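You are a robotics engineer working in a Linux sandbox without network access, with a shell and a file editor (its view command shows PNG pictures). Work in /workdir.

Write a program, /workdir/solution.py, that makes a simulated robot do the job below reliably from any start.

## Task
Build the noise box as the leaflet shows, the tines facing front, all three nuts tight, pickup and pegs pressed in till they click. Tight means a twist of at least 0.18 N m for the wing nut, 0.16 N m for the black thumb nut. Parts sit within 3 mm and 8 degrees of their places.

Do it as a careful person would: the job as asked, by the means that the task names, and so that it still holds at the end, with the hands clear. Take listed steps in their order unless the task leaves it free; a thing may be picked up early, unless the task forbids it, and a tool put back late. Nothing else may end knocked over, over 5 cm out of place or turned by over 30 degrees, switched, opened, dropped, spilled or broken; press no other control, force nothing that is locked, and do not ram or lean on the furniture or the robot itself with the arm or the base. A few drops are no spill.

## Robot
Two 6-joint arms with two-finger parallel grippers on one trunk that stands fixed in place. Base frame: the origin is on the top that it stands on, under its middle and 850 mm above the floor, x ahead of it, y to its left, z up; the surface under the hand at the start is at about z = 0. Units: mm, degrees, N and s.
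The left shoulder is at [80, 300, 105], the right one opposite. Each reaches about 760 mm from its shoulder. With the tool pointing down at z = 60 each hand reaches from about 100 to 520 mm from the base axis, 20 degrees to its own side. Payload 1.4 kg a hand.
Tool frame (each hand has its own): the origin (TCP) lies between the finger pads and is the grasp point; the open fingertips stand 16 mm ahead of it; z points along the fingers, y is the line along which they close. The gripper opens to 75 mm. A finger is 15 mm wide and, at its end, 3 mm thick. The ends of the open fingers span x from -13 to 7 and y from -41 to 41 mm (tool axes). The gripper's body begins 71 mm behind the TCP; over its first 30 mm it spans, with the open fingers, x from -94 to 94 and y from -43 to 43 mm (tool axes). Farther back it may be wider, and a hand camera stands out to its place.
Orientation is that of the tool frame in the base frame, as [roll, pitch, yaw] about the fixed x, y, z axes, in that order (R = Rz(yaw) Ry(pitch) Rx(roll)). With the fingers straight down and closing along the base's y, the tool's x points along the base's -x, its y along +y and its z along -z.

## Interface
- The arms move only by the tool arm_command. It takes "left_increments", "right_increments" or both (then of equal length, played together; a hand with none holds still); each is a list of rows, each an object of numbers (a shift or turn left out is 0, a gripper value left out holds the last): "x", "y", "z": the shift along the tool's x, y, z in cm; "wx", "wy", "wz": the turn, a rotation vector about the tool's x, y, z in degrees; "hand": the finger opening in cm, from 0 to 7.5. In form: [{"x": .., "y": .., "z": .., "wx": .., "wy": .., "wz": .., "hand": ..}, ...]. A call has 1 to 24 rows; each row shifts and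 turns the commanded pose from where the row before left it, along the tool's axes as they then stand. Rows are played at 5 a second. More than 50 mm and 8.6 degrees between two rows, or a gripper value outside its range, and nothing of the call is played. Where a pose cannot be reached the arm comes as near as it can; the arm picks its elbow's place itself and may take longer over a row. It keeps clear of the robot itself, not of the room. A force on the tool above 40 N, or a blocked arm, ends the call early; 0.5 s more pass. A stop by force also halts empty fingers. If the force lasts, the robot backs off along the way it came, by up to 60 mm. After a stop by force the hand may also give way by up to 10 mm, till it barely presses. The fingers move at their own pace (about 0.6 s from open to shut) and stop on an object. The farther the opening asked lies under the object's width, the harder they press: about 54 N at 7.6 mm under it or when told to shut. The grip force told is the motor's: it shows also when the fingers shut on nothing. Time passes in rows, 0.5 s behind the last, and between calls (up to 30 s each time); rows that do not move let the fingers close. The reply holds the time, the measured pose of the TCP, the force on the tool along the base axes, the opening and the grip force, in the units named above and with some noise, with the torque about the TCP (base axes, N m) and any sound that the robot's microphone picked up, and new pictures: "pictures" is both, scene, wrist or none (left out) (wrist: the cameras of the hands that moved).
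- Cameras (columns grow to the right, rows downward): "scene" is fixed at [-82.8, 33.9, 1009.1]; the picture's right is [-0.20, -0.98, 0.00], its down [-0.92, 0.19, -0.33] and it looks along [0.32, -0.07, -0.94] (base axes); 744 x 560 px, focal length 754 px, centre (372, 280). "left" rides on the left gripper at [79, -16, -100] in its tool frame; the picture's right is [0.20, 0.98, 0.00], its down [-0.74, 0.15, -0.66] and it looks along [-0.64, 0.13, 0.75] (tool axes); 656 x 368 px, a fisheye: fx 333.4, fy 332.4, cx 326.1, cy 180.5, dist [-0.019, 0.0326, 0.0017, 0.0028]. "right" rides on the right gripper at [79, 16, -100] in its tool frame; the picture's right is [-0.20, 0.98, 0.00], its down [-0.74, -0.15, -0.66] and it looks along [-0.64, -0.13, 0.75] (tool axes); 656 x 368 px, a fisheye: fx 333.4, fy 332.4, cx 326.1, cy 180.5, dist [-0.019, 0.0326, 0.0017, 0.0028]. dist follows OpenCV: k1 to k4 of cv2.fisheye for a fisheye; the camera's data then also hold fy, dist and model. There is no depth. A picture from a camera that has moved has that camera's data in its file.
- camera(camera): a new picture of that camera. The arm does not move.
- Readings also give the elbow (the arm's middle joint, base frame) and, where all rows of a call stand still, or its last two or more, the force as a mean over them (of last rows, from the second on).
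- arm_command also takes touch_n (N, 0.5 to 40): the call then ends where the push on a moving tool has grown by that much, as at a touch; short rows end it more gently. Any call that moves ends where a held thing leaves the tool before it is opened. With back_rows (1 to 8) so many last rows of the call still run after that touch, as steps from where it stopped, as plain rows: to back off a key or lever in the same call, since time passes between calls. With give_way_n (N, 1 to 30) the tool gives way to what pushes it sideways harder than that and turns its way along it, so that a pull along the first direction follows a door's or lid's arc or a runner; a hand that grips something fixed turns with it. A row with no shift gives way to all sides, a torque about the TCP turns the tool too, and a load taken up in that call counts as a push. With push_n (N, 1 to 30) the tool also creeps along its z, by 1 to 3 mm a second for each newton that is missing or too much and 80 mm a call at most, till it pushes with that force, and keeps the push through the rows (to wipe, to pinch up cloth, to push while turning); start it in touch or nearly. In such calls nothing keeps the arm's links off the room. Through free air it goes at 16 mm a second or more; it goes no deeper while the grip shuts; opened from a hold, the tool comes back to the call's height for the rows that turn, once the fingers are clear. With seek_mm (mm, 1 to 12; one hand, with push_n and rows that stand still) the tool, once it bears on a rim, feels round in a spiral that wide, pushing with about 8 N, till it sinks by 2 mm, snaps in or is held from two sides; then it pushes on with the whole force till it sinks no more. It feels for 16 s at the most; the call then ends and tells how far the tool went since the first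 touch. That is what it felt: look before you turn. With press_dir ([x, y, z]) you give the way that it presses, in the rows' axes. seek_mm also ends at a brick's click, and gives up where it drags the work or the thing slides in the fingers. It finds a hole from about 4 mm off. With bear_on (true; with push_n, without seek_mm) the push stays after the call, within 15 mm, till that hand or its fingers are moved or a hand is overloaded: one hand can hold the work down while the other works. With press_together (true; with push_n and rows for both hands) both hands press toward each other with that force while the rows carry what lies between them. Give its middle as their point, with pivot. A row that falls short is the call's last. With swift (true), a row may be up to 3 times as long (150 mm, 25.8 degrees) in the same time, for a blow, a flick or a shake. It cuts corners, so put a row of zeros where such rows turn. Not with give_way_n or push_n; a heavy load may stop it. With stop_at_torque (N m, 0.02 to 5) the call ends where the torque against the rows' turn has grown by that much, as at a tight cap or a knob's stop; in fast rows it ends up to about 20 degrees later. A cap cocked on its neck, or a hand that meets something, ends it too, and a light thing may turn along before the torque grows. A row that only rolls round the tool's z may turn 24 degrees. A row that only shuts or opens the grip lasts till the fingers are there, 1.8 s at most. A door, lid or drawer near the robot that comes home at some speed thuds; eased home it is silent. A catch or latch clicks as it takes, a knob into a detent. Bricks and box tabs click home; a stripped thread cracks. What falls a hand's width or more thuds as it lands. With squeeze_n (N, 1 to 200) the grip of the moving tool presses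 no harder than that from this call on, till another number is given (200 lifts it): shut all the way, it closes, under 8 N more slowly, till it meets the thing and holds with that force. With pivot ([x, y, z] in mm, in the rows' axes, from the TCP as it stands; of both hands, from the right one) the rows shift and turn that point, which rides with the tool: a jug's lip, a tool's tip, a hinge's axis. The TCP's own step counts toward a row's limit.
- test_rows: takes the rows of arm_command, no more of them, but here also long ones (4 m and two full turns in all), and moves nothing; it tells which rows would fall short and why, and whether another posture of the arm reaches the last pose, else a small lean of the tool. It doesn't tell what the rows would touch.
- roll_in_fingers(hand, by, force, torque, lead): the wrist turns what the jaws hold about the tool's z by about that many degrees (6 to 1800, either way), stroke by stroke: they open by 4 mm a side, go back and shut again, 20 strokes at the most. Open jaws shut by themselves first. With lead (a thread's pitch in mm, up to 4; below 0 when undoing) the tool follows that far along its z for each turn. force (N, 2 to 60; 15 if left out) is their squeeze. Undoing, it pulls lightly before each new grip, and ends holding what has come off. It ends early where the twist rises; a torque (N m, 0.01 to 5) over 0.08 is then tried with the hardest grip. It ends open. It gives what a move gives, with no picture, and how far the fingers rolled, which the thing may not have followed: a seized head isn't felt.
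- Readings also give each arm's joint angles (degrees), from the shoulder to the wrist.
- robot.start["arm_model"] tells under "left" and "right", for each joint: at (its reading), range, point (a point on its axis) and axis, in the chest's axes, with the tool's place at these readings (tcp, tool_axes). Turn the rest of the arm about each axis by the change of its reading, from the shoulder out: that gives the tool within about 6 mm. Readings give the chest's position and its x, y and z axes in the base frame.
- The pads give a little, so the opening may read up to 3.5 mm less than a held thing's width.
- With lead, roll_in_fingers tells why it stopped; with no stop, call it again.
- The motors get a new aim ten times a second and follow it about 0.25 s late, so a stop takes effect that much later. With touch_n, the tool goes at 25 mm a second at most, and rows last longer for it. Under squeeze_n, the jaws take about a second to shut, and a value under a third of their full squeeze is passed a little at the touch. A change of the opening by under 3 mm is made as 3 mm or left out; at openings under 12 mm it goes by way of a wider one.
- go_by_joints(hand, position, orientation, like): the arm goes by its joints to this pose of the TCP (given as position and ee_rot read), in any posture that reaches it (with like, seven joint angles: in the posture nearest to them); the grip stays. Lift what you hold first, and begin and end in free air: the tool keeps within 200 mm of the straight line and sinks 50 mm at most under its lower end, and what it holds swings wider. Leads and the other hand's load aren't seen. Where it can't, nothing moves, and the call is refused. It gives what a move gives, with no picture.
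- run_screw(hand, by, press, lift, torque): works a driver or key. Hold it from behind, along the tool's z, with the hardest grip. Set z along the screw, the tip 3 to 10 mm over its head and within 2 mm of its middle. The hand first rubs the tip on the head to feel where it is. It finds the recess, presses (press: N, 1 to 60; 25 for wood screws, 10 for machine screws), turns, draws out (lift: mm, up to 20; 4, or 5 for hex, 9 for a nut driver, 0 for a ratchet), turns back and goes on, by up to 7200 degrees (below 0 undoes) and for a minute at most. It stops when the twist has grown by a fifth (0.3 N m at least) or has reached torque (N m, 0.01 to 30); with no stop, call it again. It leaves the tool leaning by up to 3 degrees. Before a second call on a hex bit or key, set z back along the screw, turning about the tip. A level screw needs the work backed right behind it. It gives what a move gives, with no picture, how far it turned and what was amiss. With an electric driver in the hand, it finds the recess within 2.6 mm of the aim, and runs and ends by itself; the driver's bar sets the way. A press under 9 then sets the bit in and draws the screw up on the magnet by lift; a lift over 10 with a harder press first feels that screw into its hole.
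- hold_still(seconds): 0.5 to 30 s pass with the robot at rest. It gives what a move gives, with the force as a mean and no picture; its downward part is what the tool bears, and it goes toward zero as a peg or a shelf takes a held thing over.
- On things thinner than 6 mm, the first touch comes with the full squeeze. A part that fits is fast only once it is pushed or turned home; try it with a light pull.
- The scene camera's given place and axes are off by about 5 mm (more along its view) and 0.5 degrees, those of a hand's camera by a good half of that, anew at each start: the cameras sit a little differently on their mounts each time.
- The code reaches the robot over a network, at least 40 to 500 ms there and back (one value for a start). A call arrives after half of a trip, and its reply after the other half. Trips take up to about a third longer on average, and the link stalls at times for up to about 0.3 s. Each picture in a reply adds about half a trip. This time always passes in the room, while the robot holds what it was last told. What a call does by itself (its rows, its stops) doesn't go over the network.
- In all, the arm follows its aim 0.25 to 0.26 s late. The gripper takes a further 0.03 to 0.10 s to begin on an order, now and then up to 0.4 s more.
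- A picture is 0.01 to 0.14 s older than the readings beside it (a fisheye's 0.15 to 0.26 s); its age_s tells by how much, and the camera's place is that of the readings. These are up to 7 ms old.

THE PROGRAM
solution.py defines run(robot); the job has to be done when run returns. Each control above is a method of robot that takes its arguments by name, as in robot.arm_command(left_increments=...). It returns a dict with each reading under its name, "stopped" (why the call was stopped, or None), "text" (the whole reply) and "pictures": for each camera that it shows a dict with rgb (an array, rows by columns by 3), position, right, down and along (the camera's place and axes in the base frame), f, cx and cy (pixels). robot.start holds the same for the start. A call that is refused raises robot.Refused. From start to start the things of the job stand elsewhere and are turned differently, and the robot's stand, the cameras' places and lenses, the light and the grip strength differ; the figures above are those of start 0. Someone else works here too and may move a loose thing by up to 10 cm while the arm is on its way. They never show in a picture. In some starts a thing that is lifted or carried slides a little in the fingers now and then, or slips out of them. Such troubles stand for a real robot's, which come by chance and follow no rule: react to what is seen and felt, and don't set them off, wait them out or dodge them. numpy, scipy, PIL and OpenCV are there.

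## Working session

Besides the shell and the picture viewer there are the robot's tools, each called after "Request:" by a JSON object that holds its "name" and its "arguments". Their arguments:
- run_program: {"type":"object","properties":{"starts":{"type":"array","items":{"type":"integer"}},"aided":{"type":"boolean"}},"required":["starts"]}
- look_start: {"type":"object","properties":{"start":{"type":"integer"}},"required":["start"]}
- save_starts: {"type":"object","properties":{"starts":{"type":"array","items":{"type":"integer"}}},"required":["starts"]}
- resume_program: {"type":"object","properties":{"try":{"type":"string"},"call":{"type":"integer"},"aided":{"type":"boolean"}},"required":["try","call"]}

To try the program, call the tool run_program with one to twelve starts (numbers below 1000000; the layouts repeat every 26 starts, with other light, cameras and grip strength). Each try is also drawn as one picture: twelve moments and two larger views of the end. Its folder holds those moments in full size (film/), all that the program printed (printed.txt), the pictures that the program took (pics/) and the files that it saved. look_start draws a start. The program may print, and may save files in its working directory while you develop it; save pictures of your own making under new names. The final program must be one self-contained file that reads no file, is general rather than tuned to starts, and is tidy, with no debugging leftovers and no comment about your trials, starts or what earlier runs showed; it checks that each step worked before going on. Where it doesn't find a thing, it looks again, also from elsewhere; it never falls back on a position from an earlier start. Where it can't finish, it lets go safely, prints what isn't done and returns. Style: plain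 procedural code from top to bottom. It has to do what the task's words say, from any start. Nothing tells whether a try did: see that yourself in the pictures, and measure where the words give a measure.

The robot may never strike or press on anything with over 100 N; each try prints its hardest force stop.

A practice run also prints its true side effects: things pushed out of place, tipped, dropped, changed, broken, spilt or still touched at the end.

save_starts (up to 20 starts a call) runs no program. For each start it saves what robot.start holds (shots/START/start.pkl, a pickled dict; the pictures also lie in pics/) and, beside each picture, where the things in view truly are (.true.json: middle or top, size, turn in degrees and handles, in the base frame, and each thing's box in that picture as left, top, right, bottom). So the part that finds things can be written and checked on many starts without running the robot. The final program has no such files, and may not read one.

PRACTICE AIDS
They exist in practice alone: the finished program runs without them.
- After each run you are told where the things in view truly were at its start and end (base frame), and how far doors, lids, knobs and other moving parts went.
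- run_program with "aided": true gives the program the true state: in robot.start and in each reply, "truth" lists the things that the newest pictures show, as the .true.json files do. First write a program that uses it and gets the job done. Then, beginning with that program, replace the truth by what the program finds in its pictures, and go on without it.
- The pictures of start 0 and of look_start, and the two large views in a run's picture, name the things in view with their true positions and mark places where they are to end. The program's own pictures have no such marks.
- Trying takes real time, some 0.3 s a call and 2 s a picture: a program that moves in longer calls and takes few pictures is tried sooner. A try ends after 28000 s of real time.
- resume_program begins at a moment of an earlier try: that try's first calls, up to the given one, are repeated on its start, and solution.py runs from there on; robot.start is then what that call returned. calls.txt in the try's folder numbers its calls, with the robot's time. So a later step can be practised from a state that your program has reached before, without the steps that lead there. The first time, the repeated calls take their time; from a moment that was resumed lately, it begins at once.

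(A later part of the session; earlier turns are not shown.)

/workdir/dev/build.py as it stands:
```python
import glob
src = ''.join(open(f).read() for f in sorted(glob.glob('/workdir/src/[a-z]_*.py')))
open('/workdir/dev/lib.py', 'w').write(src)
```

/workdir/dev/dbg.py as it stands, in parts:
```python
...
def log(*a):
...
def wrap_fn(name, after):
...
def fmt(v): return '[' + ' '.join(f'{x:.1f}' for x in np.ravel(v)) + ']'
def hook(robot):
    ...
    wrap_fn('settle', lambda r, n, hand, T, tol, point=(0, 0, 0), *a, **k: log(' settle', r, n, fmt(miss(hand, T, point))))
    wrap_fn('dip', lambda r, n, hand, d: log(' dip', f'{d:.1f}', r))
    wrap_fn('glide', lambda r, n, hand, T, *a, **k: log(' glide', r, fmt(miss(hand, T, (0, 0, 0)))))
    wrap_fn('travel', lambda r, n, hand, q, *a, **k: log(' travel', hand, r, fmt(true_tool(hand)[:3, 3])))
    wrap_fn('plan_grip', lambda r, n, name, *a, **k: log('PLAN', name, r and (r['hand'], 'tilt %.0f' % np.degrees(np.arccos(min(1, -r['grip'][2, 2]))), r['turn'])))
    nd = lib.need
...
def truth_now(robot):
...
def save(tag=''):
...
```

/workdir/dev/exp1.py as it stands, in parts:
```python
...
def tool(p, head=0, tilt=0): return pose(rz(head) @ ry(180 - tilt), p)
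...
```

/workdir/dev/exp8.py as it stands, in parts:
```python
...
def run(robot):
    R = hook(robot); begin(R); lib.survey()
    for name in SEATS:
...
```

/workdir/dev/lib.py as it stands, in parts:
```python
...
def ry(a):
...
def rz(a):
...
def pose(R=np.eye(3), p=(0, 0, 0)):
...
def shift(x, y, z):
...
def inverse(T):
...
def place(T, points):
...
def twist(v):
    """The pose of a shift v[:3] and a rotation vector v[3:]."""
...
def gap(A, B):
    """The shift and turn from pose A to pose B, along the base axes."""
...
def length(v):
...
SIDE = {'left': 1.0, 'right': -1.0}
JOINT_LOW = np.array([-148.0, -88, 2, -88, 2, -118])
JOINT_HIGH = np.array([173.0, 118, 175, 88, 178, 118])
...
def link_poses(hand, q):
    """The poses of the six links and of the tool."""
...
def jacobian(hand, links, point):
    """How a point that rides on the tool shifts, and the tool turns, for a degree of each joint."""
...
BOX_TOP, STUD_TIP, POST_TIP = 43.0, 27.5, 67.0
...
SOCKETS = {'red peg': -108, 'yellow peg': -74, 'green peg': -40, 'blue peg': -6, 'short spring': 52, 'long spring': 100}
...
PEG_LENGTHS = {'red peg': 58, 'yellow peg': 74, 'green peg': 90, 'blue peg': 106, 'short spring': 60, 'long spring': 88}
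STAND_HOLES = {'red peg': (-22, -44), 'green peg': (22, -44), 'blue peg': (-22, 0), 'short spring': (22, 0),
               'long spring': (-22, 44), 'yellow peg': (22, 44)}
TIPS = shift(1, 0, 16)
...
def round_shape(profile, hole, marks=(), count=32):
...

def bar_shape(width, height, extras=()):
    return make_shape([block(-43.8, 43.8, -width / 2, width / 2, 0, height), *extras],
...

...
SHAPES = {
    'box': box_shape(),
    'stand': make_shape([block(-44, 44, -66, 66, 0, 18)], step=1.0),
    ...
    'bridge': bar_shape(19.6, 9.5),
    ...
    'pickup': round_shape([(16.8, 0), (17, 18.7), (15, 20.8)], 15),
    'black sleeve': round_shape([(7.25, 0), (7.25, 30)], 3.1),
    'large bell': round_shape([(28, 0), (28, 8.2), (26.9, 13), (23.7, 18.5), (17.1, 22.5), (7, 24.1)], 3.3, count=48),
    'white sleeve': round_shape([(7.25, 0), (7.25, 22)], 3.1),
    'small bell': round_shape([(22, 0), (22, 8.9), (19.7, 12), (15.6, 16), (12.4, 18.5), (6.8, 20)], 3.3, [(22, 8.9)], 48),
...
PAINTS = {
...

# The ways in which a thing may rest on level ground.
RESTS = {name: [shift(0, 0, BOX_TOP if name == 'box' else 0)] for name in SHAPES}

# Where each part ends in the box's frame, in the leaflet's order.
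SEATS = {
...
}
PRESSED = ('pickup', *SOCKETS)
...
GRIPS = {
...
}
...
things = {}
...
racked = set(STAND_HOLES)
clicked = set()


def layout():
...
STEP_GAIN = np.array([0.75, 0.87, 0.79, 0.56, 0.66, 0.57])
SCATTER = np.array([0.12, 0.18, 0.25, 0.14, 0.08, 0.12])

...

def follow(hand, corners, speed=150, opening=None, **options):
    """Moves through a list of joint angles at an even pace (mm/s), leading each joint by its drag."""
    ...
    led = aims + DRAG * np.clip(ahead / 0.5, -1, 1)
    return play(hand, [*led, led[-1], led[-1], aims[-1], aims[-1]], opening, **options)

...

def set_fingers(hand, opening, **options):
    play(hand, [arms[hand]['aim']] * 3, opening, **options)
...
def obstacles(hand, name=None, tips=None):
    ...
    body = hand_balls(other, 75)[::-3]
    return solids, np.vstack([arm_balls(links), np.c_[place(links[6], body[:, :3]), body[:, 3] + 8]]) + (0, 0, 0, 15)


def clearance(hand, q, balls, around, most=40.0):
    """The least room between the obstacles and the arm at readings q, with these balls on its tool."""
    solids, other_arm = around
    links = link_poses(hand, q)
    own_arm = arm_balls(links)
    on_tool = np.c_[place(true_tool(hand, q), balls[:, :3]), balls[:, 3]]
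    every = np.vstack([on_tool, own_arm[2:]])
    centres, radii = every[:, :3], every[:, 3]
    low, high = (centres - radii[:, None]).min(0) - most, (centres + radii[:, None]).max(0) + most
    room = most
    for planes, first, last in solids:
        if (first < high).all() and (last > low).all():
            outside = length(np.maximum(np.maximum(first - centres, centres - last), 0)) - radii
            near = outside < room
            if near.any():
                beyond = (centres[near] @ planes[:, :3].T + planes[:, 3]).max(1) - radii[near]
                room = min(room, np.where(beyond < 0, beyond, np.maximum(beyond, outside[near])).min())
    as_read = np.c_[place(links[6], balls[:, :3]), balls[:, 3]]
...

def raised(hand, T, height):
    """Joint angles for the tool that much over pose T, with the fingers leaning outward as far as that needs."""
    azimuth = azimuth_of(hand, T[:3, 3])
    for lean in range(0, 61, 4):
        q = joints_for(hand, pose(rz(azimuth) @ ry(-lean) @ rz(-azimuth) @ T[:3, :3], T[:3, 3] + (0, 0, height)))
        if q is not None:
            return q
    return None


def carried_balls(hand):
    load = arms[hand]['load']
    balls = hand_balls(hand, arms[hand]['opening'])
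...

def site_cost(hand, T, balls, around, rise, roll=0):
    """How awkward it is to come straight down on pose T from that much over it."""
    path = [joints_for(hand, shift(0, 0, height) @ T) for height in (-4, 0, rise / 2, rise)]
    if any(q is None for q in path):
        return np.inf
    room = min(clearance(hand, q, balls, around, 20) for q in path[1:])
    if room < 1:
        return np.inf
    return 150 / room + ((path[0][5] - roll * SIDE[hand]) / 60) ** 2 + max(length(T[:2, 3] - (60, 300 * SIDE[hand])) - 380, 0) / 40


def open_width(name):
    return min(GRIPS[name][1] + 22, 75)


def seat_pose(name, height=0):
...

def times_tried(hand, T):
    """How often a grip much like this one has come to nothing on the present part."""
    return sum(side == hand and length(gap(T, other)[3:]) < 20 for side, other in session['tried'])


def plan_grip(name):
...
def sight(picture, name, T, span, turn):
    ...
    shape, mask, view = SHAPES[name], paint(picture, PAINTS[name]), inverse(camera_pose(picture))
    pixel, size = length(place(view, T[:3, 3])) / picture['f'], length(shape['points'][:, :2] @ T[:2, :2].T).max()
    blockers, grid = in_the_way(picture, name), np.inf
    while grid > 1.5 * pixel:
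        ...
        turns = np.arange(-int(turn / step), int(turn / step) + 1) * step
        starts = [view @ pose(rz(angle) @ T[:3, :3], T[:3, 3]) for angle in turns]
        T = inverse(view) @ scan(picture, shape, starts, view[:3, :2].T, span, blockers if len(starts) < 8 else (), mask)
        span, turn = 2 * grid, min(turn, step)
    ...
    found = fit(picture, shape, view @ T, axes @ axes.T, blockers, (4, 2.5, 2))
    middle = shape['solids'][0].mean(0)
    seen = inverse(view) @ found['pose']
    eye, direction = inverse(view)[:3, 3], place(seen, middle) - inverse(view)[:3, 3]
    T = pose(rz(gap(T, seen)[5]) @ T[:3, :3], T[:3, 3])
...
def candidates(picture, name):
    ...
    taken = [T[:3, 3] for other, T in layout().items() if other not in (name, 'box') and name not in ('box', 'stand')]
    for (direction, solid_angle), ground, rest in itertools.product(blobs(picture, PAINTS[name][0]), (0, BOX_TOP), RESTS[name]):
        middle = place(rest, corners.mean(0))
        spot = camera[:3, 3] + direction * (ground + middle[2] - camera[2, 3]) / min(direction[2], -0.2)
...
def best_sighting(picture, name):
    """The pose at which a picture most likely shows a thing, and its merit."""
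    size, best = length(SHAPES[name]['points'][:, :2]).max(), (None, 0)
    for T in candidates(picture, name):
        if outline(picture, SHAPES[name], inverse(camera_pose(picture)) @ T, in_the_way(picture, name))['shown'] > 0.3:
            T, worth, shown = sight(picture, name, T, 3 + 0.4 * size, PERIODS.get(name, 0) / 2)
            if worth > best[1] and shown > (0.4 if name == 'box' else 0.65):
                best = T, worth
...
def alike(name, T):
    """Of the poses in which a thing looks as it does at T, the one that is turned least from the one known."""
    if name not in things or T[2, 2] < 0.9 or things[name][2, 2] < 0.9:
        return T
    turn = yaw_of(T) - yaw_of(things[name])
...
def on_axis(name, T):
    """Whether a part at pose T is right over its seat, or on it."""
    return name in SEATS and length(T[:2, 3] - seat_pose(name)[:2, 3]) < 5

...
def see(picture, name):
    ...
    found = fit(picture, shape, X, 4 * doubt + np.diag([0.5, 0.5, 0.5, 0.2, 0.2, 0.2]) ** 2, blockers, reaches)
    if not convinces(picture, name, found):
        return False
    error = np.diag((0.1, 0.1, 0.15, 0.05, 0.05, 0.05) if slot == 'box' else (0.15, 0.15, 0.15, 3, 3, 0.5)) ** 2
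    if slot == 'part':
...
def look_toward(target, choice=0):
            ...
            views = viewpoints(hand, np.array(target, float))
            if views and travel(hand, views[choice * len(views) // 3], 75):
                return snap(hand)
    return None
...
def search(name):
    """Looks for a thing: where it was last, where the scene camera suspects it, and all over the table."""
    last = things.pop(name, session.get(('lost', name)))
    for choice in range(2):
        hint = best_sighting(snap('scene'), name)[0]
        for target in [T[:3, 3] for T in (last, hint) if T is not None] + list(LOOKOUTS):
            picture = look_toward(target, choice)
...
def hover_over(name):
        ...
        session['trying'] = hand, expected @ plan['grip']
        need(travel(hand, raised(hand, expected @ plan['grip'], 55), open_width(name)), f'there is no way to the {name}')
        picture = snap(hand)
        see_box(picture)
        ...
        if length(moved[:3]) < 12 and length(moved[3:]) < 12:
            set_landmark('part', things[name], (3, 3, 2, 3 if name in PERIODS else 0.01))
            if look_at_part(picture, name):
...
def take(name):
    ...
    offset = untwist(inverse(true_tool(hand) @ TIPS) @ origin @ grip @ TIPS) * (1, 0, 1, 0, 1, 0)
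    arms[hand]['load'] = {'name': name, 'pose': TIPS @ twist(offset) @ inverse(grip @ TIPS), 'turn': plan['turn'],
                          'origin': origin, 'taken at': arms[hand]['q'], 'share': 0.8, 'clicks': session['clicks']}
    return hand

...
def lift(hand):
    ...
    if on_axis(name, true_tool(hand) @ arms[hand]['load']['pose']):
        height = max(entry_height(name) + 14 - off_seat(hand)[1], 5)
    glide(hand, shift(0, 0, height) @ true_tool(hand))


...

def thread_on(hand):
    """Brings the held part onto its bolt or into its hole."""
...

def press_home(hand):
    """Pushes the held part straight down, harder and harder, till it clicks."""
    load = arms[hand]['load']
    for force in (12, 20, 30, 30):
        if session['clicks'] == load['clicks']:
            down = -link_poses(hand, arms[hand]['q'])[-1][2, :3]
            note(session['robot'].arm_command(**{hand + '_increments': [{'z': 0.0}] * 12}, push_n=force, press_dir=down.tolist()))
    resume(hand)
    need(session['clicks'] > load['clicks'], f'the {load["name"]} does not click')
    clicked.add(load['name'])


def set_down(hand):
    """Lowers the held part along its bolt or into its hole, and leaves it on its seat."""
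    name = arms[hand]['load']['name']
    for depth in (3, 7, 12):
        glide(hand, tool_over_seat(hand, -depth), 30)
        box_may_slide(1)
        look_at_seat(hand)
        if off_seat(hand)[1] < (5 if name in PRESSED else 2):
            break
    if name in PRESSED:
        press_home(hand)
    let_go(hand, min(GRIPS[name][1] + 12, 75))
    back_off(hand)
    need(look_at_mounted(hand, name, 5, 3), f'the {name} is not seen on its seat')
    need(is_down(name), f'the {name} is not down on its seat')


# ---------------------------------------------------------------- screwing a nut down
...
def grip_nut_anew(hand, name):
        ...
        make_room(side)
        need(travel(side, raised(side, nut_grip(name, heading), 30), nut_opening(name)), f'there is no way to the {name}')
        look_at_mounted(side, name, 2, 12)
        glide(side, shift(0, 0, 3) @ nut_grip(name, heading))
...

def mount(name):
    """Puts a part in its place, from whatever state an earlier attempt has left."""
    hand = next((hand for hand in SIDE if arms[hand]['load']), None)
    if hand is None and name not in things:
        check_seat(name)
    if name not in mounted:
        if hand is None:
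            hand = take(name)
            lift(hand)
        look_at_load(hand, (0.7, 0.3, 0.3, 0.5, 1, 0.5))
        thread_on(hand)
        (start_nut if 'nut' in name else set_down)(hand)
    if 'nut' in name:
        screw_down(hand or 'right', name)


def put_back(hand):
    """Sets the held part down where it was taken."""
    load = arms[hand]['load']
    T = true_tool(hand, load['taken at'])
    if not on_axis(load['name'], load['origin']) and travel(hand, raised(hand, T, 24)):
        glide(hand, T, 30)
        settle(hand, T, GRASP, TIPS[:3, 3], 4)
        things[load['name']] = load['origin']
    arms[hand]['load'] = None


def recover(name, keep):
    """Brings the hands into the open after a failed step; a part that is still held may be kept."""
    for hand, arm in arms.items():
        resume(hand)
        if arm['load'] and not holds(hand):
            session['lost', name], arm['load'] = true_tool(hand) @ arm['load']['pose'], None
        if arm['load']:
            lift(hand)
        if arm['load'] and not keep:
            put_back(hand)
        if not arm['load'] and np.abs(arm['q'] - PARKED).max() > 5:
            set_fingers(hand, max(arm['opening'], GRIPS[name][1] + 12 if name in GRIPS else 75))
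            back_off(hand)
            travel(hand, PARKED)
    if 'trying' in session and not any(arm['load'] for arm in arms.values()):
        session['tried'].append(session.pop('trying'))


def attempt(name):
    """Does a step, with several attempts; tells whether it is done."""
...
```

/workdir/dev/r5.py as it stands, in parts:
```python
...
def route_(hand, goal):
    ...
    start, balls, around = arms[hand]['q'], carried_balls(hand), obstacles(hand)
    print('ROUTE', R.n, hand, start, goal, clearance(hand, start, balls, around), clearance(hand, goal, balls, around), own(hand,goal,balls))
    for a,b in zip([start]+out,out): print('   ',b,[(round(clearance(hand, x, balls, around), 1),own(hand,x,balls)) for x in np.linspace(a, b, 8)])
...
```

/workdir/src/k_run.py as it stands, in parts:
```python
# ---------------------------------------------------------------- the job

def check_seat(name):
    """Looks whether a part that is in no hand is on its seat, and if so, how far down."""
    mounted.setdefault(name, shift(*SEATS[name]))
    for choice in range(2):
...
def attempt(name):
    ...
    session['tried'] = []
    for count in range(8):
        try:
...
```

```bash
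cd /workdir/dev && cat > /tmp/e.py <<'E'
from sub import *
sub('c_parts',
"""    'black sleeve': round_shape([(7.25, 0), (7.25, 30)], 3.1),""", """    'black sleeve': sleeve_shape(30),""",
"""    'white sleeve': round_shape([(7.25, 0), (7.25, 22)], 3.1),""", """    'white sleeve': sleeve_shape(22),""",
"def bar_shape(", """def sleeve_shape(top):
    return round_shape([(6.6, 0), (7.1, 0.6), (7.1, top - 0.6), (6.6, top)], 3.1, [(6.6, top)])


def bar_shape(""",
"""# The ways in which a thing may rest on level ground.
RESTS = {name: [shift(0, 0, BOX_TOP if name == 'box' else 0)] for name in SHAPES}
""", """# The things that may topple, and how long they are.
SLIM = {'black sleeve': 30, 'white sleeve': 22, **PEG_LENGTHS}
""",
"clicked = set()\n", "clicked = set()\nfallen = set()\n")

sub('g_planning',
"""    return solids, np.vstack([arm_balls(links), np.c_[place(links[6], body[:, :3]), body[:, 3] + 8]]) + (0, 0, 0, 15)
""", """    body = np.c_[place(links[6], body[:, :3]), body[:, 3] + 8]
    return solids, np.vstack([arm_balls(links), base_balls(other, links), body]) + (0, 0, 0, 15)


def room_between(mine, theirs):
    return (cdist(mine[:, :3], theirs[:, :3]) - mine[:, 3:] - theirs[:, 3]).min()


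def own_room(hand, q, balls):
    \"\"\"The room between balls on the tool and the arm's own foot, shoulder and upper arm.\"\"\"
    links = link_poses(hand, q)
    return room_between(np.c_[place(links[6], balls[:, :3]), balls[:, 3]], np.vstack([arm_balls(links)[:6], base_balls(hand, links)]))
""")
swap('g_planning', 'clearance', '''
def clearance(hand, q, balls, around, most=40.0):
    """The least room between the obstacles and the arm at readings q, with these balls on its tool."""
    solids, other_arm = around
    every = np.vstack([np.c_[place(true_tool(hand, q), balls[:, :3]), balls[:, 3]], arm_balls(link_poses(hand, q))[2:]])
    centres, radii = every[:, :3], every[:, 3]
    low, high = (centres - radii[:, None]).min(0) - most, (centres + radii[:, None]).max(0) + most
    room = min(most, room_between(every, other_arm), own_room(hand, q, balls))
    for planes, first, last in solids:
        if (first < high).all() and (last > low).all():
            outside = length(np.maximum(np.maximum(first - centres, centres - last), 0)) - radii
            near = outside < room
            if near.any():
                beyond = (centres[near] @ planes[:, :3].T + planes[:, 3]).max(1) - radii[near]
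                room = min(room, np.where(beyond < 0, beyond, np.maximum(beyond, outside[near])).min())
    return room
''')
swap('g_planning', 'raised', '''
def raised(hand, T, height):
    """Joint angles for the tool that much over pose T, leaning and moved outward as far as reach and room need."""
    turn, balls, choices = rz(azimuth_of(hand, T[:3, 3])), carried_balls(hand), []
    for outward in (0, 0.3, 0.6, 0.9):
        leaning = (joints_for(hand, pose(turn @ ry(-lean) @ turn.T @ T[:3, :3], T[:3, 3] + turn @ (outward * height, 0, height)))
                   for lean in range(0, 61, 4))
        choices += itertools.islice((q for q in leaning if q is not None), 1)
        if not choices or own_room(hand, choices[-1], balls) > 12:
            break
    return max(choices, key=lambda q: own_room(hand, q, balls), default=None)
''')
swap('g_planning', 'travel', '''
def travel(hand, goal):
    return goal is not None and follow(hand, route(hand, goal))
''')
swap('g_planning', 'site_cost', '''
def site_cost(hand, T, balls, around, rise, roll=0):
    """How awkward it is to come straight down on pose T from that much over it."""
    path = [joints_for(hand, shift(0, 0, height) @ T) for height in (-4, 0, rise / 2, rise)]
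    if any(q is None for q in path):
        return np.inf
    spare = np.minimum(JOINT_HIGH - path, path - JOINT_LOW).min() - 3
    room = min(clearance(hand, q, balls, around, 20) for q in path[1:])
    if room < 1:
        return np.inf
    far = max(length(T[:2, 3] - (60, 300 * SIDE[hand])) - 380, 0)
    return 150 / room + 60 / (spare + 0.5) ** 2 + ((path[0][5] - roll * SIDE[hand]) / 60) ** 2 + far / 40 + 20 * times_tried(hand, T)
''')
swap('g_planning', 'times_tried', '''
def times_tried(hand, T):
    """How often the present step has come to nothing with the tool near this pose."""
    return sum(side == hand and (length(gap(T, other).reshape(2, 3)) < (30, 20)).all() for side, other in session['tried'])
''')
swap('g_planning', 'open_width', '''
def open_width(name):
    return min(GRIPS[name][1] + (15 if name in racked else 22), 75)
''')
swap('g_planning', 'plan_grip', '''
def lies(T):
    return T[2, 2] < 0.7


def grip_on(name, heading, tilt):
    """The tool's pose in a part's frame. A part that lies is taken aslant from behind its top end."""
    if lies(things[name]):
        return pose(rz(heading) @ ry(180 - tilt), (0, 0, SLIM[name] - 9)) @ shift(0, 0, 2) @ inverse(TIPS)
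    return tool_pose(GRIPS[name][0], heading, tilt)


def seat_cost(hand, name, grip, around):
    return site_cost(hand, seat_pose(name) @ grip, hand_balls(hand, GRIPS[name][1] + 10), around, entry_height(name) + 12,
                     90 if 'nut' in name else 0)


def plan_grip(name):
    """The best hand for a part and the tool's pose in the part's frame, for taking it and for fitting it."""
    anyhow, best = range(0, 360, 15), (np.inf, None)
    headings = (0, 180) if name in PERIODS else anyhow
    grips = [(tilt, headings) for tilt in (0, 8, -8, 16, -16, 24, -24, 32, -32, 40, -40)]
    if lies(things[name]):
        grips = [(side * tilt, [90 - 90 * side]) for tilt in (48, 56, 64) for side in (1, -1)]
    for hand in SIDE:
        tips = place(grip_on(name, 0, 0), TIPS[:3, 3])
        at_pick, at_seat = (obstacles(hand, name, place(T, tips)) for T in (things[name], seat_pose(name)))
        wide, rise = hand_balls(hand, open_width(name)), entry_height(name) + 12 if on_axis(name, things[name]) else 25
        for tilt, headings in grips:
            lean_cost = (tilt / 8) ** 2 * (2 if name in SOCKETS and -45 < tilt < -10 else 0.7)
            if lean_cost + 15 > best[0]:
                continue
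            picks = {h: site_cost(hand, things[name] @ grip_on(name, h, tilt), wide, at_pick, rise) for h in headings}
            if min(picks.values()) == np.inf:
                continue
            seats = {h: seat_cost(hand, name, grip_on(name, h, tilt), at_seat)
                     for h in (headings if name in ('bridge', 'comb') else anyhow)}
            for a, b in itertools.product(picks, seats):
                cost = picks[a] + seats[b] + lean_cost
                if cost < best[0] and (a == b or name != 'comb'):
                    best = (cost, {'hand': hand, 'grip': grip_on(name, a, tilt)})
    return best[1]


def plan_turn(hand):
    """How the held part is best turned on its seat; None if it cannot be fitted as it is held."""
    load = arms[hand]['load']
    name, grip = load['name'], inverse(load['pose'])
    around = obstacles(hand, name, place(seat_pose(name) @ grip, TIPS[:3, 3]))
    turns = {'bridge': (0, 180), 'comb': (0,)}.get(name, range(0, 360, 15))
    cost, turn = min((seat_cost(hand, name, pose(rz(turn)) @ grip, around), turn) for turn in turns)
    return turn if cost < np.inf else None
''')

sub('f_motion',
"def follow(hand, corners, speed=150, opening=None, **options):", "def follow(hand, corners, speed=150, **options):",
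"aims[-1], aims[-1]], opening, **options)", "aims[-1], aims[-1]], **options)",
"SCATTER = ", "SOFTNESS = np.degrees(1 / np.array([80, 80, 80, 10, 10, 10])) + np.r_[0, ARM_MEAN[6:10], 0]\nSCATTER = ")
swap('f_motion', 'set_fingers', '''
def bear_down(hand, T, point, force):
    """Pushes straight down with a point of the tool, and eases off. Each joint is led by its give, so that the tool stays at T."""
    q = joints_for(hand, T)
    if q is None:
        return False
    links = link_poses(hand, q)
    torques = -np.degrees(jacobian(hand, links, place(links[6], point))[2]) * force / 1000
    shares = (0, 0.2, 0.4, 0.55, 0.7, 0.8, 0.9, 1, 1, 1, 1, 0.8, 0.6, 0.4, 0.2, 0, 0)
    return play(hand, [q + REST + share * torques * SOFTNESS for share in shares])


def set_fingers(hand, opening):
    if abs(opening - arms[hand]['opening']) > 1:
        play(hand, [arms[hand]['aim']] * 3, opening)
    return arms[hand]['opening']
''')

sub('h_finding',
"""    pixel, size = length(place(view, T[:3, 3])) / picture['f'], length(shape['points'][:, :2] @ T[:2, :2].T).max()
""", """    middle = shape['solids'][0].mean(0)
    pixel, size = length(place(view, T[:3, 3])) / picture['f'], length((shape['points'] - middle) @ T[:2, :3].T).max()
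""",
"""        starts = [view @ pose(rz(angle) @ T[:3, :3], T[:3, 3]) for angle in turns]
""", """        starts = [view @ pose(rz(angle) @ T[:3, :3], place(T, middle)) @ shift(*-middle) for angle in turns]
""",
"""    middle = shape['solids'][0].mean(0)
    seen = inverse""", """    seen = inverse""",
"""    for (direction, solid_angle), ground, rest in itertools.product(blobs(picture, PAINTS[name][0]), (0, BOX_TOP), RESTS[name]):
""", """    rests = [shift(0, 0, BOX_TOP if name == 'box' else 0)] * (name not in SOCKETS) + [pose(ry(90), (0, 0, 7.3))] * (name in fallen)
    for (direction, solid_angle), ground, rest in itertools.product(blobs(picture, PAINTS[name][0]), (0, BOX_TOP), rests):
""",
"""    size, best = length(SHAPES[name]['points'][:, :2]).max(), (None, 0)
""", """    size, best = length(SHAPES[name]['points'][:, :2]).max(), (None, 0)
""",
"PERIODS.get(name, 0) / 2)\n            if worth", "180 if lies(T) else PERIODS.get(name, 0) / 2)\n            if worth",
"    if name not in things or T[2, 2] < 0.9 or things[name][2, 2] < 0.9:\n", "    if name not in things or lies(T) or lies(things[name]):\n",
"    return name in SEATS and length(T[:2, 3] - seat_pose(name)[:2, 3]) < 5", "    return name in SEATS and not lies(T) and length(T[:2, 3] - seat_pose(name)[:2, 3]) < 5")

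sub('i_seeing', """    if not convinces(picture, name, found):
        return False
    load.update""", """    if found['share'] < 0.5 and not convinces(picture, name, found):
        return False
    load.update""")

sub('j_steps',
"""            if views and travel(hand, views[choice * len(views) // 3], 75):
                return snap(hand)""", """            if views and travel(hand, views[choice * len(views) // 3]):
                set_fingers(hand, 75)
                return snap(hand)""",
"""    last = things.pop(name, session.get(('lost', name)))
""", """    last = things.pop(name, session.get(('lost', name)))
    if last is not None and name in SLIM:
        fallen.add(name)
""",
"""        need(travel(hand, raised(hand, expected @ plan['grip'], 55), open_width(name)), f'there is no way to the {name}')
""", """        set_fingers(hand, open_width(name))
        need(travel(hand, raised(hand, expected @ plan['grip'], 55)), f'there is no way to the {name}')
""",
"(3, 3, 2, 3 if name in PERIODS else 0.01)", "(3, 3, 2, 3 if name in PERIODS or lies(expected) else 0.01)",
"""        need(travel(side, raised(side, nut_grip(name, heading), 30), nut_opening(name)), f'there is no way to the {name}')
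""", """        set_fingers(side, nut_opening(name))
        need(travel(side, raised(side, nut_grip(name, heading), 30)), f'there is no way to the {name}')
""",
"""    arms[hand]['load'] = {'name': name, 'pose': TIPS @ twist(offset) @ inverse(grip @ TIPS), 'turn': plan['turn'],
                          'origin': origin, 'taken at': arms[hand]['q'], 'share': 0.8, 'clicks': session['clicks']}
""", """    arms[hand]['load'] = {'name': name, 'pose': TIPS @ twist(offset) @ inverse(grip @ TIPS), 'turn': 0, 'share': 0.8,
                          'origin': origin, 'clicks': session['clicks']}
""",
"""    glide(hand, shift(0, 0, height) @ true_tool(hand))
""", """    need(glide(hand, shift(0, 0, height) @ true_tool(hand)), f'the {name} cannot be lifted')
""",
"entry_height(name) + 14 - off_seat(hand)[1], 5)", "entry_height(name) + 11 - off_seat(hand)[1], 3)")
swap('j_steps', 'thread_on', '''
def is_threaded(hand):
    """Whether the held part is on its bolt or in its hole."""
    name, (beside, over) = arms[hand]['load']['name'], off_seat(hand)
    return beside < 1.8 and over < entry_height(name) - CROWNS.get(name, 0) - (1.8 if 'nut' in name else 3.5)


def press(hand, force):
    bear_down(hand, tool_over_seat(hand, 0), arms[hand]['load']['pose'][:3, 3], force)
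    box_may_slide(0.5)


def thread_on(hand):
    """Brings the held part onto its bolt or into its hole."""
    load, turn = arms[hand]['load'], plan_turn(hand)
    name, crown = load['name'], CROWNS.get(load['name'], 0)
    need(turn is not None, f'the {name} cannot be fitted as it is held')
    load['turn'], entry = turn, entry_height(name) - crown
    session['trying'] = hand, tool_over_seat(hand, 0)
    need(travel(hand, raised(hand, tool_over_seat(hand, entry + crown + 12), 0)), f'the {name} did not get to its place')
    look_at_seat(hand)
    if crown:
        glide(hand, tool_over_seat(hand, entry + 10), 30)
        look_at_seat(hand)
    for aside in ((0, 0), (0, 0), (0.9, 0), (-0.9, 0), (0, 0.9), (0, -0.9)):
        line_up(hand, entry, 7, 3, aside)
        line_up(hand, entry, 4, 1, aside)
        dip(hand, off_seat(hand)[1] - entry + 10)
        box_may_slide(0.3)
        look_at_seat(hand)
        if name in SOCKETS and not is_threaded(hand) and off_seat(hand)[0] < 1.5:
            press(hand, 5)
            look_at_seat(hand)
        if is_threaded(hand):
            return
        dip(hand, off_seat(hand)[1] - entry - 7)
        look_at_seat(hand)
    need(False, f'the {name} does not go on')
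''')
swap('j_steps', 'press_home', '''
def press_home(hand):
    """Pushes the held part straight down, harder and harder, till it clicks."""
    load = arms[hand]['load']
    for force in (12, 20, 26, 32, 37):
        if session['clicks'] == load['clicks']:
            press(hand, force)
            look_at_seat(hand)
    need(session['clicks'] > load['clicks'], f'the {load["name"]} does not click')
    clicked.add(load['name'])
''')
swap('j_steps', 'set_down', '''
def set_down(hand):
    """Lowers the held part along its bolt or into its hole, and leaves it on its seat."""
    name = arms[hand]['load']['name']
    if name in PRESSED:
        press_home(hand)
    for depth in () if name in PRESSED else (3, 7, 12):
        glide(hand, tool_over_seat(hand, -depth), 30)
        box_may_slide(1)
        look_at_seat(hand)
        if off_seat(hand)[1] < 2:
            break
    let_go(hand, min(GRIPS[name][1] + 12, 75))
    back_off(hand)
    need(look_at_mounted(hand, name, 5, 3), f'the {name} is not seen on its seat')
    need(is_down(name), f'the {name} is not down on its seat')
''')
swap('k_run', 'mount', '''
def mount(name):
    """Puts a part in its place, from whatever state an earlier attempt has left."""
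    hand = next((hand for hand in SIDE if arms[hand]['load']), None)
    if hand is None and name not in things:
        check_seat(name)
    if name not in mounted:
        if hand is None or not is_threaded(hand):
            hand = hand or take(name)
            lift(hand)
            look_at_load(hand, (0.7, 0.3, 0.3, 0.5, 1, 0.5))
            thread_on(hand)
        (start_nut if 'nut' in name else set_down)(hand)
    if 'nut' in name:
        screw_down(hand or 'right', name)
''')
swap('k_run', 'put_back', '''
def put_back(hand):
    """Sets the held part down where it was taken."""
    load = arms[hand]['load']
    name, T = load['name'], load['origin'] @ inverse(load['pose'])
    lift(hand)
    need(travel(hand, raised(hand, T, 24)), f'the {name} cannot be put back')
    settle(hand, shift(0, 0, 15) @ T, FINE, load['pose'][:3, 3])
    glide(hand, shift(0, 0, -1) @ T, 30)
    things[name], arms[hand]['load'] = load['origin'], None
''')
swap('k_run', 'recover', '''
def recover(name, keep):
    """Brings the hands into the open after a failed step; a part that is still held may be kept."""
    if 'trying' in session:
        session['tried'].append(session.pop('trying'))
    for hand, arm in arms.items():
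        resume(hand)
        if arm['load'] and not holds(hand):
            session['lost', name], arm['load'] = true_tool(hand) @ arm['load']['pose'], None
        if arm['load'] and not keep:
            if is_threaded(hand):
                let_go(hand, arm['opening'] + 12)
            else:
                put_back(hand)
        if not arm['load'] and np.abs(arm['q'] - PARKED).max() > 5:
            set_fingers(hand, max(arm['opening'], GRIPS[name][1] + 12 if name in GRIPS else 75))
            back_off(hand)
            travel(hand, PARKED)
''')
E
python3 /tmp/e.py && python3 build.py && sed -i "s/, r\['turn'\])))/)))/; s/'tilt %.0f' % np.degrees(np.arccos(min(1, -r\['grip'\]\[2, 2\])))/'tilt %.0f' % np.degrees(np.arcsin(-r['grip'][2, 0]))/" dbg.py && grep -n "PLAN" dbg.py && cat > p1.py <<'E'
from tru import *
import time, sys
off = float(sys.argv[1])
for s in map(int, sys.argv[2:]):
    d, T = shot(s); err = add_stand(T); begin(Fake(d)); things.clear(); mounted.clear(); racked.update(STAND_HOLES)
    T = {k: shift(off, 0, 0) @ X for k, X in T.items()}
    set_landmark('box', T.pop('box'), (1, 1, 1, 1)); things.update(T); find_leaflet(developed(d['pictures']['scene'], 'scene'))
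    for h in SIDE: arms[h]['q'] = PARKED
    t = time.time(); out = []
    for n in SEATS:
        if n in things:
            P = plan_grip(n)
            if P:
                h, tips = P['hand'], GRIPS[n][0]; tilt = np.degrees(np.arcsin(-P['grip'][2, 0]))
                a = clearance(h, joints_for(h, things[n] @ P['grip']), hand_balls(h, open_width(n)), obstacles(h, n, place(things[n], tips)))
                arms[h]['load'] = dict(name=n, pose=inverse(P['grip'])); turn = plan_turn(h); arms[h]['load'] = None
                if turn is None: out.append(n + ':NOTURN;')
                else:
                    b = clearance(h, joints_for(h, seat_pose(n) @ pose(rz(turn)) @ P['grip']), hand_balls(h, GRIPS[n][1] + 10), obstacles(h, n, place(seat_pose(n), tips)))
                    if min(a, b) < 7 or abs(tilt) > 20 or (n in SOCKETS and tilt < -10): out.append(f"{n}:{h[0]} t{tilt:.0f} {a:.0f}/{b:.0f};")
            else: out.append(n + ':NONE;')
            del things[n]
        mounted[n] = shift(*SEATS[n])
    print(s, ' '.join(out), round(time.time() - t), flush=True)
E
export OMP_NUM_THREADS=1; (python3 p1.py 0 0 1 2 3 4 5 6 7 8 9 10 11 12 > /tmp/p1a.txt 2>&1 &  python3 p1.py 0 13 14 15 16 17 18 19 20 21 22 23 24 25 > /tmp/p1b.txt 2>&1; wait); cat /tmp/p1a.txt /tmp/p1b.txt
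```

```text
0 bridge:r t24 10/13; red peg:l t24 7/40; 19
1  15
2 long spring:l t24 40/40; 14
3 red peg:l t24 9/27; 15
4  13
5 red peg:l t24 9/23; long spring:l t24 40/40; 17
6 red peg:l t24 18/23; 15
7  15
8 red peg:l t24 7/40; long spring:l t24 39/40; 17
9 comb:l t8 2/17; right wing nut:r t0 5/26; red peg:l t24 7/22; long spring:l t24 30/40; 21
10  13
11 large bell:r t24 4/40; red peg:l t32 15/40; 17
12 red peg:l t24 7/40; long spring:l t24 23/40; 14
13 red peg:l t24 6/23; 16
14 red peg:l t32 14/21; 16
15 red peg:l t24 7/23; long spring:r t24 40/40; 18
16 comb:l t8 4/15; red peg:l t24 9/23; long spring:l t24 30/40; 17
17 red peg:l t24 9/40; long spring:l t24 29/40; 17
18 red peg:l t24 7/23; long spring:l t24 34/40; 16
19 long spring:l t24 40/40; 15
20 bridge:r t24 21/13; long spring:l t32 40/40; 18
21 red peg:l t24 7/40; long spring:l t24 40/40; 18
22 red peg:l t24 7/40; 15
23  14
24 right wing nut:r t0 4/26; red peg:l t24 7/26; 16
25 long spring:l t24 40/40; 17Traceback (most recent call last):
  File "/tmp/e.py", line 1, in <module>
    from sub import *
ModuleNotFoundError: No module named 'sub'
```

```bash
cd /workdir/dev && PYTHONPATH=. python3 /tmp/e.py && python3 build.py && sed -i "s/, r\['turn'\])))/)))/; s/'tilt %.0f' % np.degrees(np.arccos(min(1, -r\['grip'\]\[2, 2\])))/'tilt %.0f' % np.degrees(np.arcsin(-r['grip'][2, 0]))/" dbg.py && grep -n "PLAN" dbg.py && cat > p1.py <<'E'
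from tru import *
import time, sys
off = float(sys.argv[1])
for s in map(int, sys.argv[2:]):
    d, T = shot(s); err = add_stand(T); begin(Fake(d)); things.clear(); mounted.clear(); racked.update(STAND_HOLES)
    T = {k: shift(off, 0, 0) @ X for k, X in T.items()}
    set_landmark('box', T.pop('box'), (1, 1, 1, 1)); things.update(T); find_leaflet(developed(d['pictures']['scene'], 'scene'))
    for h in SIDE: arms[h]['q'] = PARKED
    t = time.time(); out = []
    for n in SEATS:
        if n in things:
            P = plan_grip(n)
            if P:
                h, tips = P['hand'], GRIPS[n][0]; tilt = np.degrees(np.arcsin(-P['grip'][2, 0]))
                a = clearance(h, joints_for(h, things[n] @ P['grip']), hand_balls(h, open_width(n)), obstacles(h, n, place(things[n], tips)))
                arms[h]['load'] = dict(name=n, pose=inverse(P['grip'])); turn = plan_turn(h); arms[h]['load'] = None
                if turn is None: out.append(n + ':NOTURN;')
                else:
                    b = clearance(h, joints_for(h, seat_pose(n) @ pose(rz(turn)) @ P['grip']), hand_balls(h, GRIPS[n][1] + 10), obstacles(h, n, place(seat_pose(n), tips)))
                    if min(a, b) < 7 or abs(tilt) > 20 or (n in SOCKETS and tilt < -10): out.append(f"{n}:{h[0]} t{tilt:.0f} {a:.0f}/{b:.0f};")
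            else: out.append(n + ':NONE;')
            del things[n]
        mounted[n] = shift(*SEATS[n])
    print(s, ' '.join(out), round(time.time() - t), flush=True)
E
export OMP_NUM_THREADS=1; (python3 p1.py 0 0 1 2 3 4 5 6 7 8 9 10 11 12 > /tmp/p1a.txt 2>&1 &  python3 p1.py 0 13 14 15 16 17 18 19 20 21 22 23 24 25 > /tmp/p1b.txt 2>&1; wait); cat /tmp/p1a.txt /tmp/p1b.txt
```

```text
52:    wrap_fn('plan_grip', lambda r, n, name, *a, **k: log('PLAN', name, r and (r['hand'], 'tilt %.0f' % np.degrees(np.arcsin(-r['grip'][2, 0])))))
0 bridge:r t24 10/13; red peg:l t24 8/37; long spring:l t24 23/40; 25
1 long spring:l t24 40/40; 21
2 long spring:l t24 40/40; 20
3  22
4 red peg:l t-16 14/40; 20
5 red peg:l t24 8/36; long spring:l t24 40/40; 23
6 long spring:l t24 36/40; 21
7  22
8 red peg:l t24 8/40; long spring:l t24 39/40; 23
9 comb:l t8 2/17; right wing nut:r t0 5/26; red peg:l t24 7/40; long spring:l t24 30/40; 26
10 red peg:l t-16 14/22; 20
11 large bell:r t-24 4/21; red peg:l t24 8/40; long spring:l t24 40/40; 23
12 red peg:l t-8 5/33; long spring:l t24 23/40; 21
13 red peg:l t24 7/40; long spring:l t24 25/40; 21
14 red peg:l t16 7/40; 20
15 red peg:l t24 8/40; long spring:r t24 40/40; 22
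16 comb:l t-8 4/15; red peg:l t24 8/37; long spring:l t24 30/40; 22
17 red peg:l t24 8/40; long spring:l t24 29/40; 22
18 long spring:l t24 34/40; 22
19 long spring:l t24 40/40; 21
20 bridge:r t24 21/13; long spring:l t32 40/40; 22
21 red peg:l t24 8/40; long spring:l t24 40/40; 24
22 red peg:l t16 7/40; 21
23 red peg:l t-16 14/22; long spring:l t24 40/40; 22
24 right wing nut:r t0 4/26; red peg:l t16 7/40; long spring:l t24 25/40; 23
25 red peg:l t-16 15/24; long spring:l t24 40/40; 24
```

```bash
cd /workdir && cat solution.py && cat > dev/exp10.py <<'E'
from dbg import *
def run(robot):
    R = hook(robot); begin(R); lib.survey()
    names = list(SEATS)
    for name in names[4:5] + names[10:]:
        save('before ' + name)
        if not lib.attempt(name): print('GAVE UP', name, R.n); break
    for h in SIDE: lib.park(h)
    for t in truth_now(R):
        if 'peg' in t['name'] or 'pickup' in t['name']: print(t['name'][:7], t['foot_top_z'][0], t['tilt'], end='; ')
E
cat >> dev/dbg.py <<'E'
E
python3 - <<'E'
import sys; sys.path.insert(0,'/workdir/dev')
from sub import *
sub('/workdir/dev/dbg.py', "    wrap_fn('dip',", """    def a_bear(r, n, hand, T, point, force): log(' bear', force, r, fmt(miss(hand, T, point)), 'F', fmt(session['reply'][hand + '_wrist_force']))
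    wrap_fn('bear_down', a_bear)
    wrap_fn('plan_turn', lambda r, n, hand: log(' turn', r))
    wrap_fn('dip',""")
sub('/workdir/src/k_run.py', "for count in range(8):", "for count in range(ATTEMPTS):", "# ---------------------------------------------------------------- the job\n", "# ---------------------------------------------------------------- the job\n\nATTEMPTS = 8\n\n")
sub('/workdir/dev/exp10.py', "begin(R);", "lib.ATTEMPTS = 3; begin(R);")
E
python3 dev/build.py
```

```text
import sys; sys.path.insert(0, '/workdir/dev')
from exp10 import run
```

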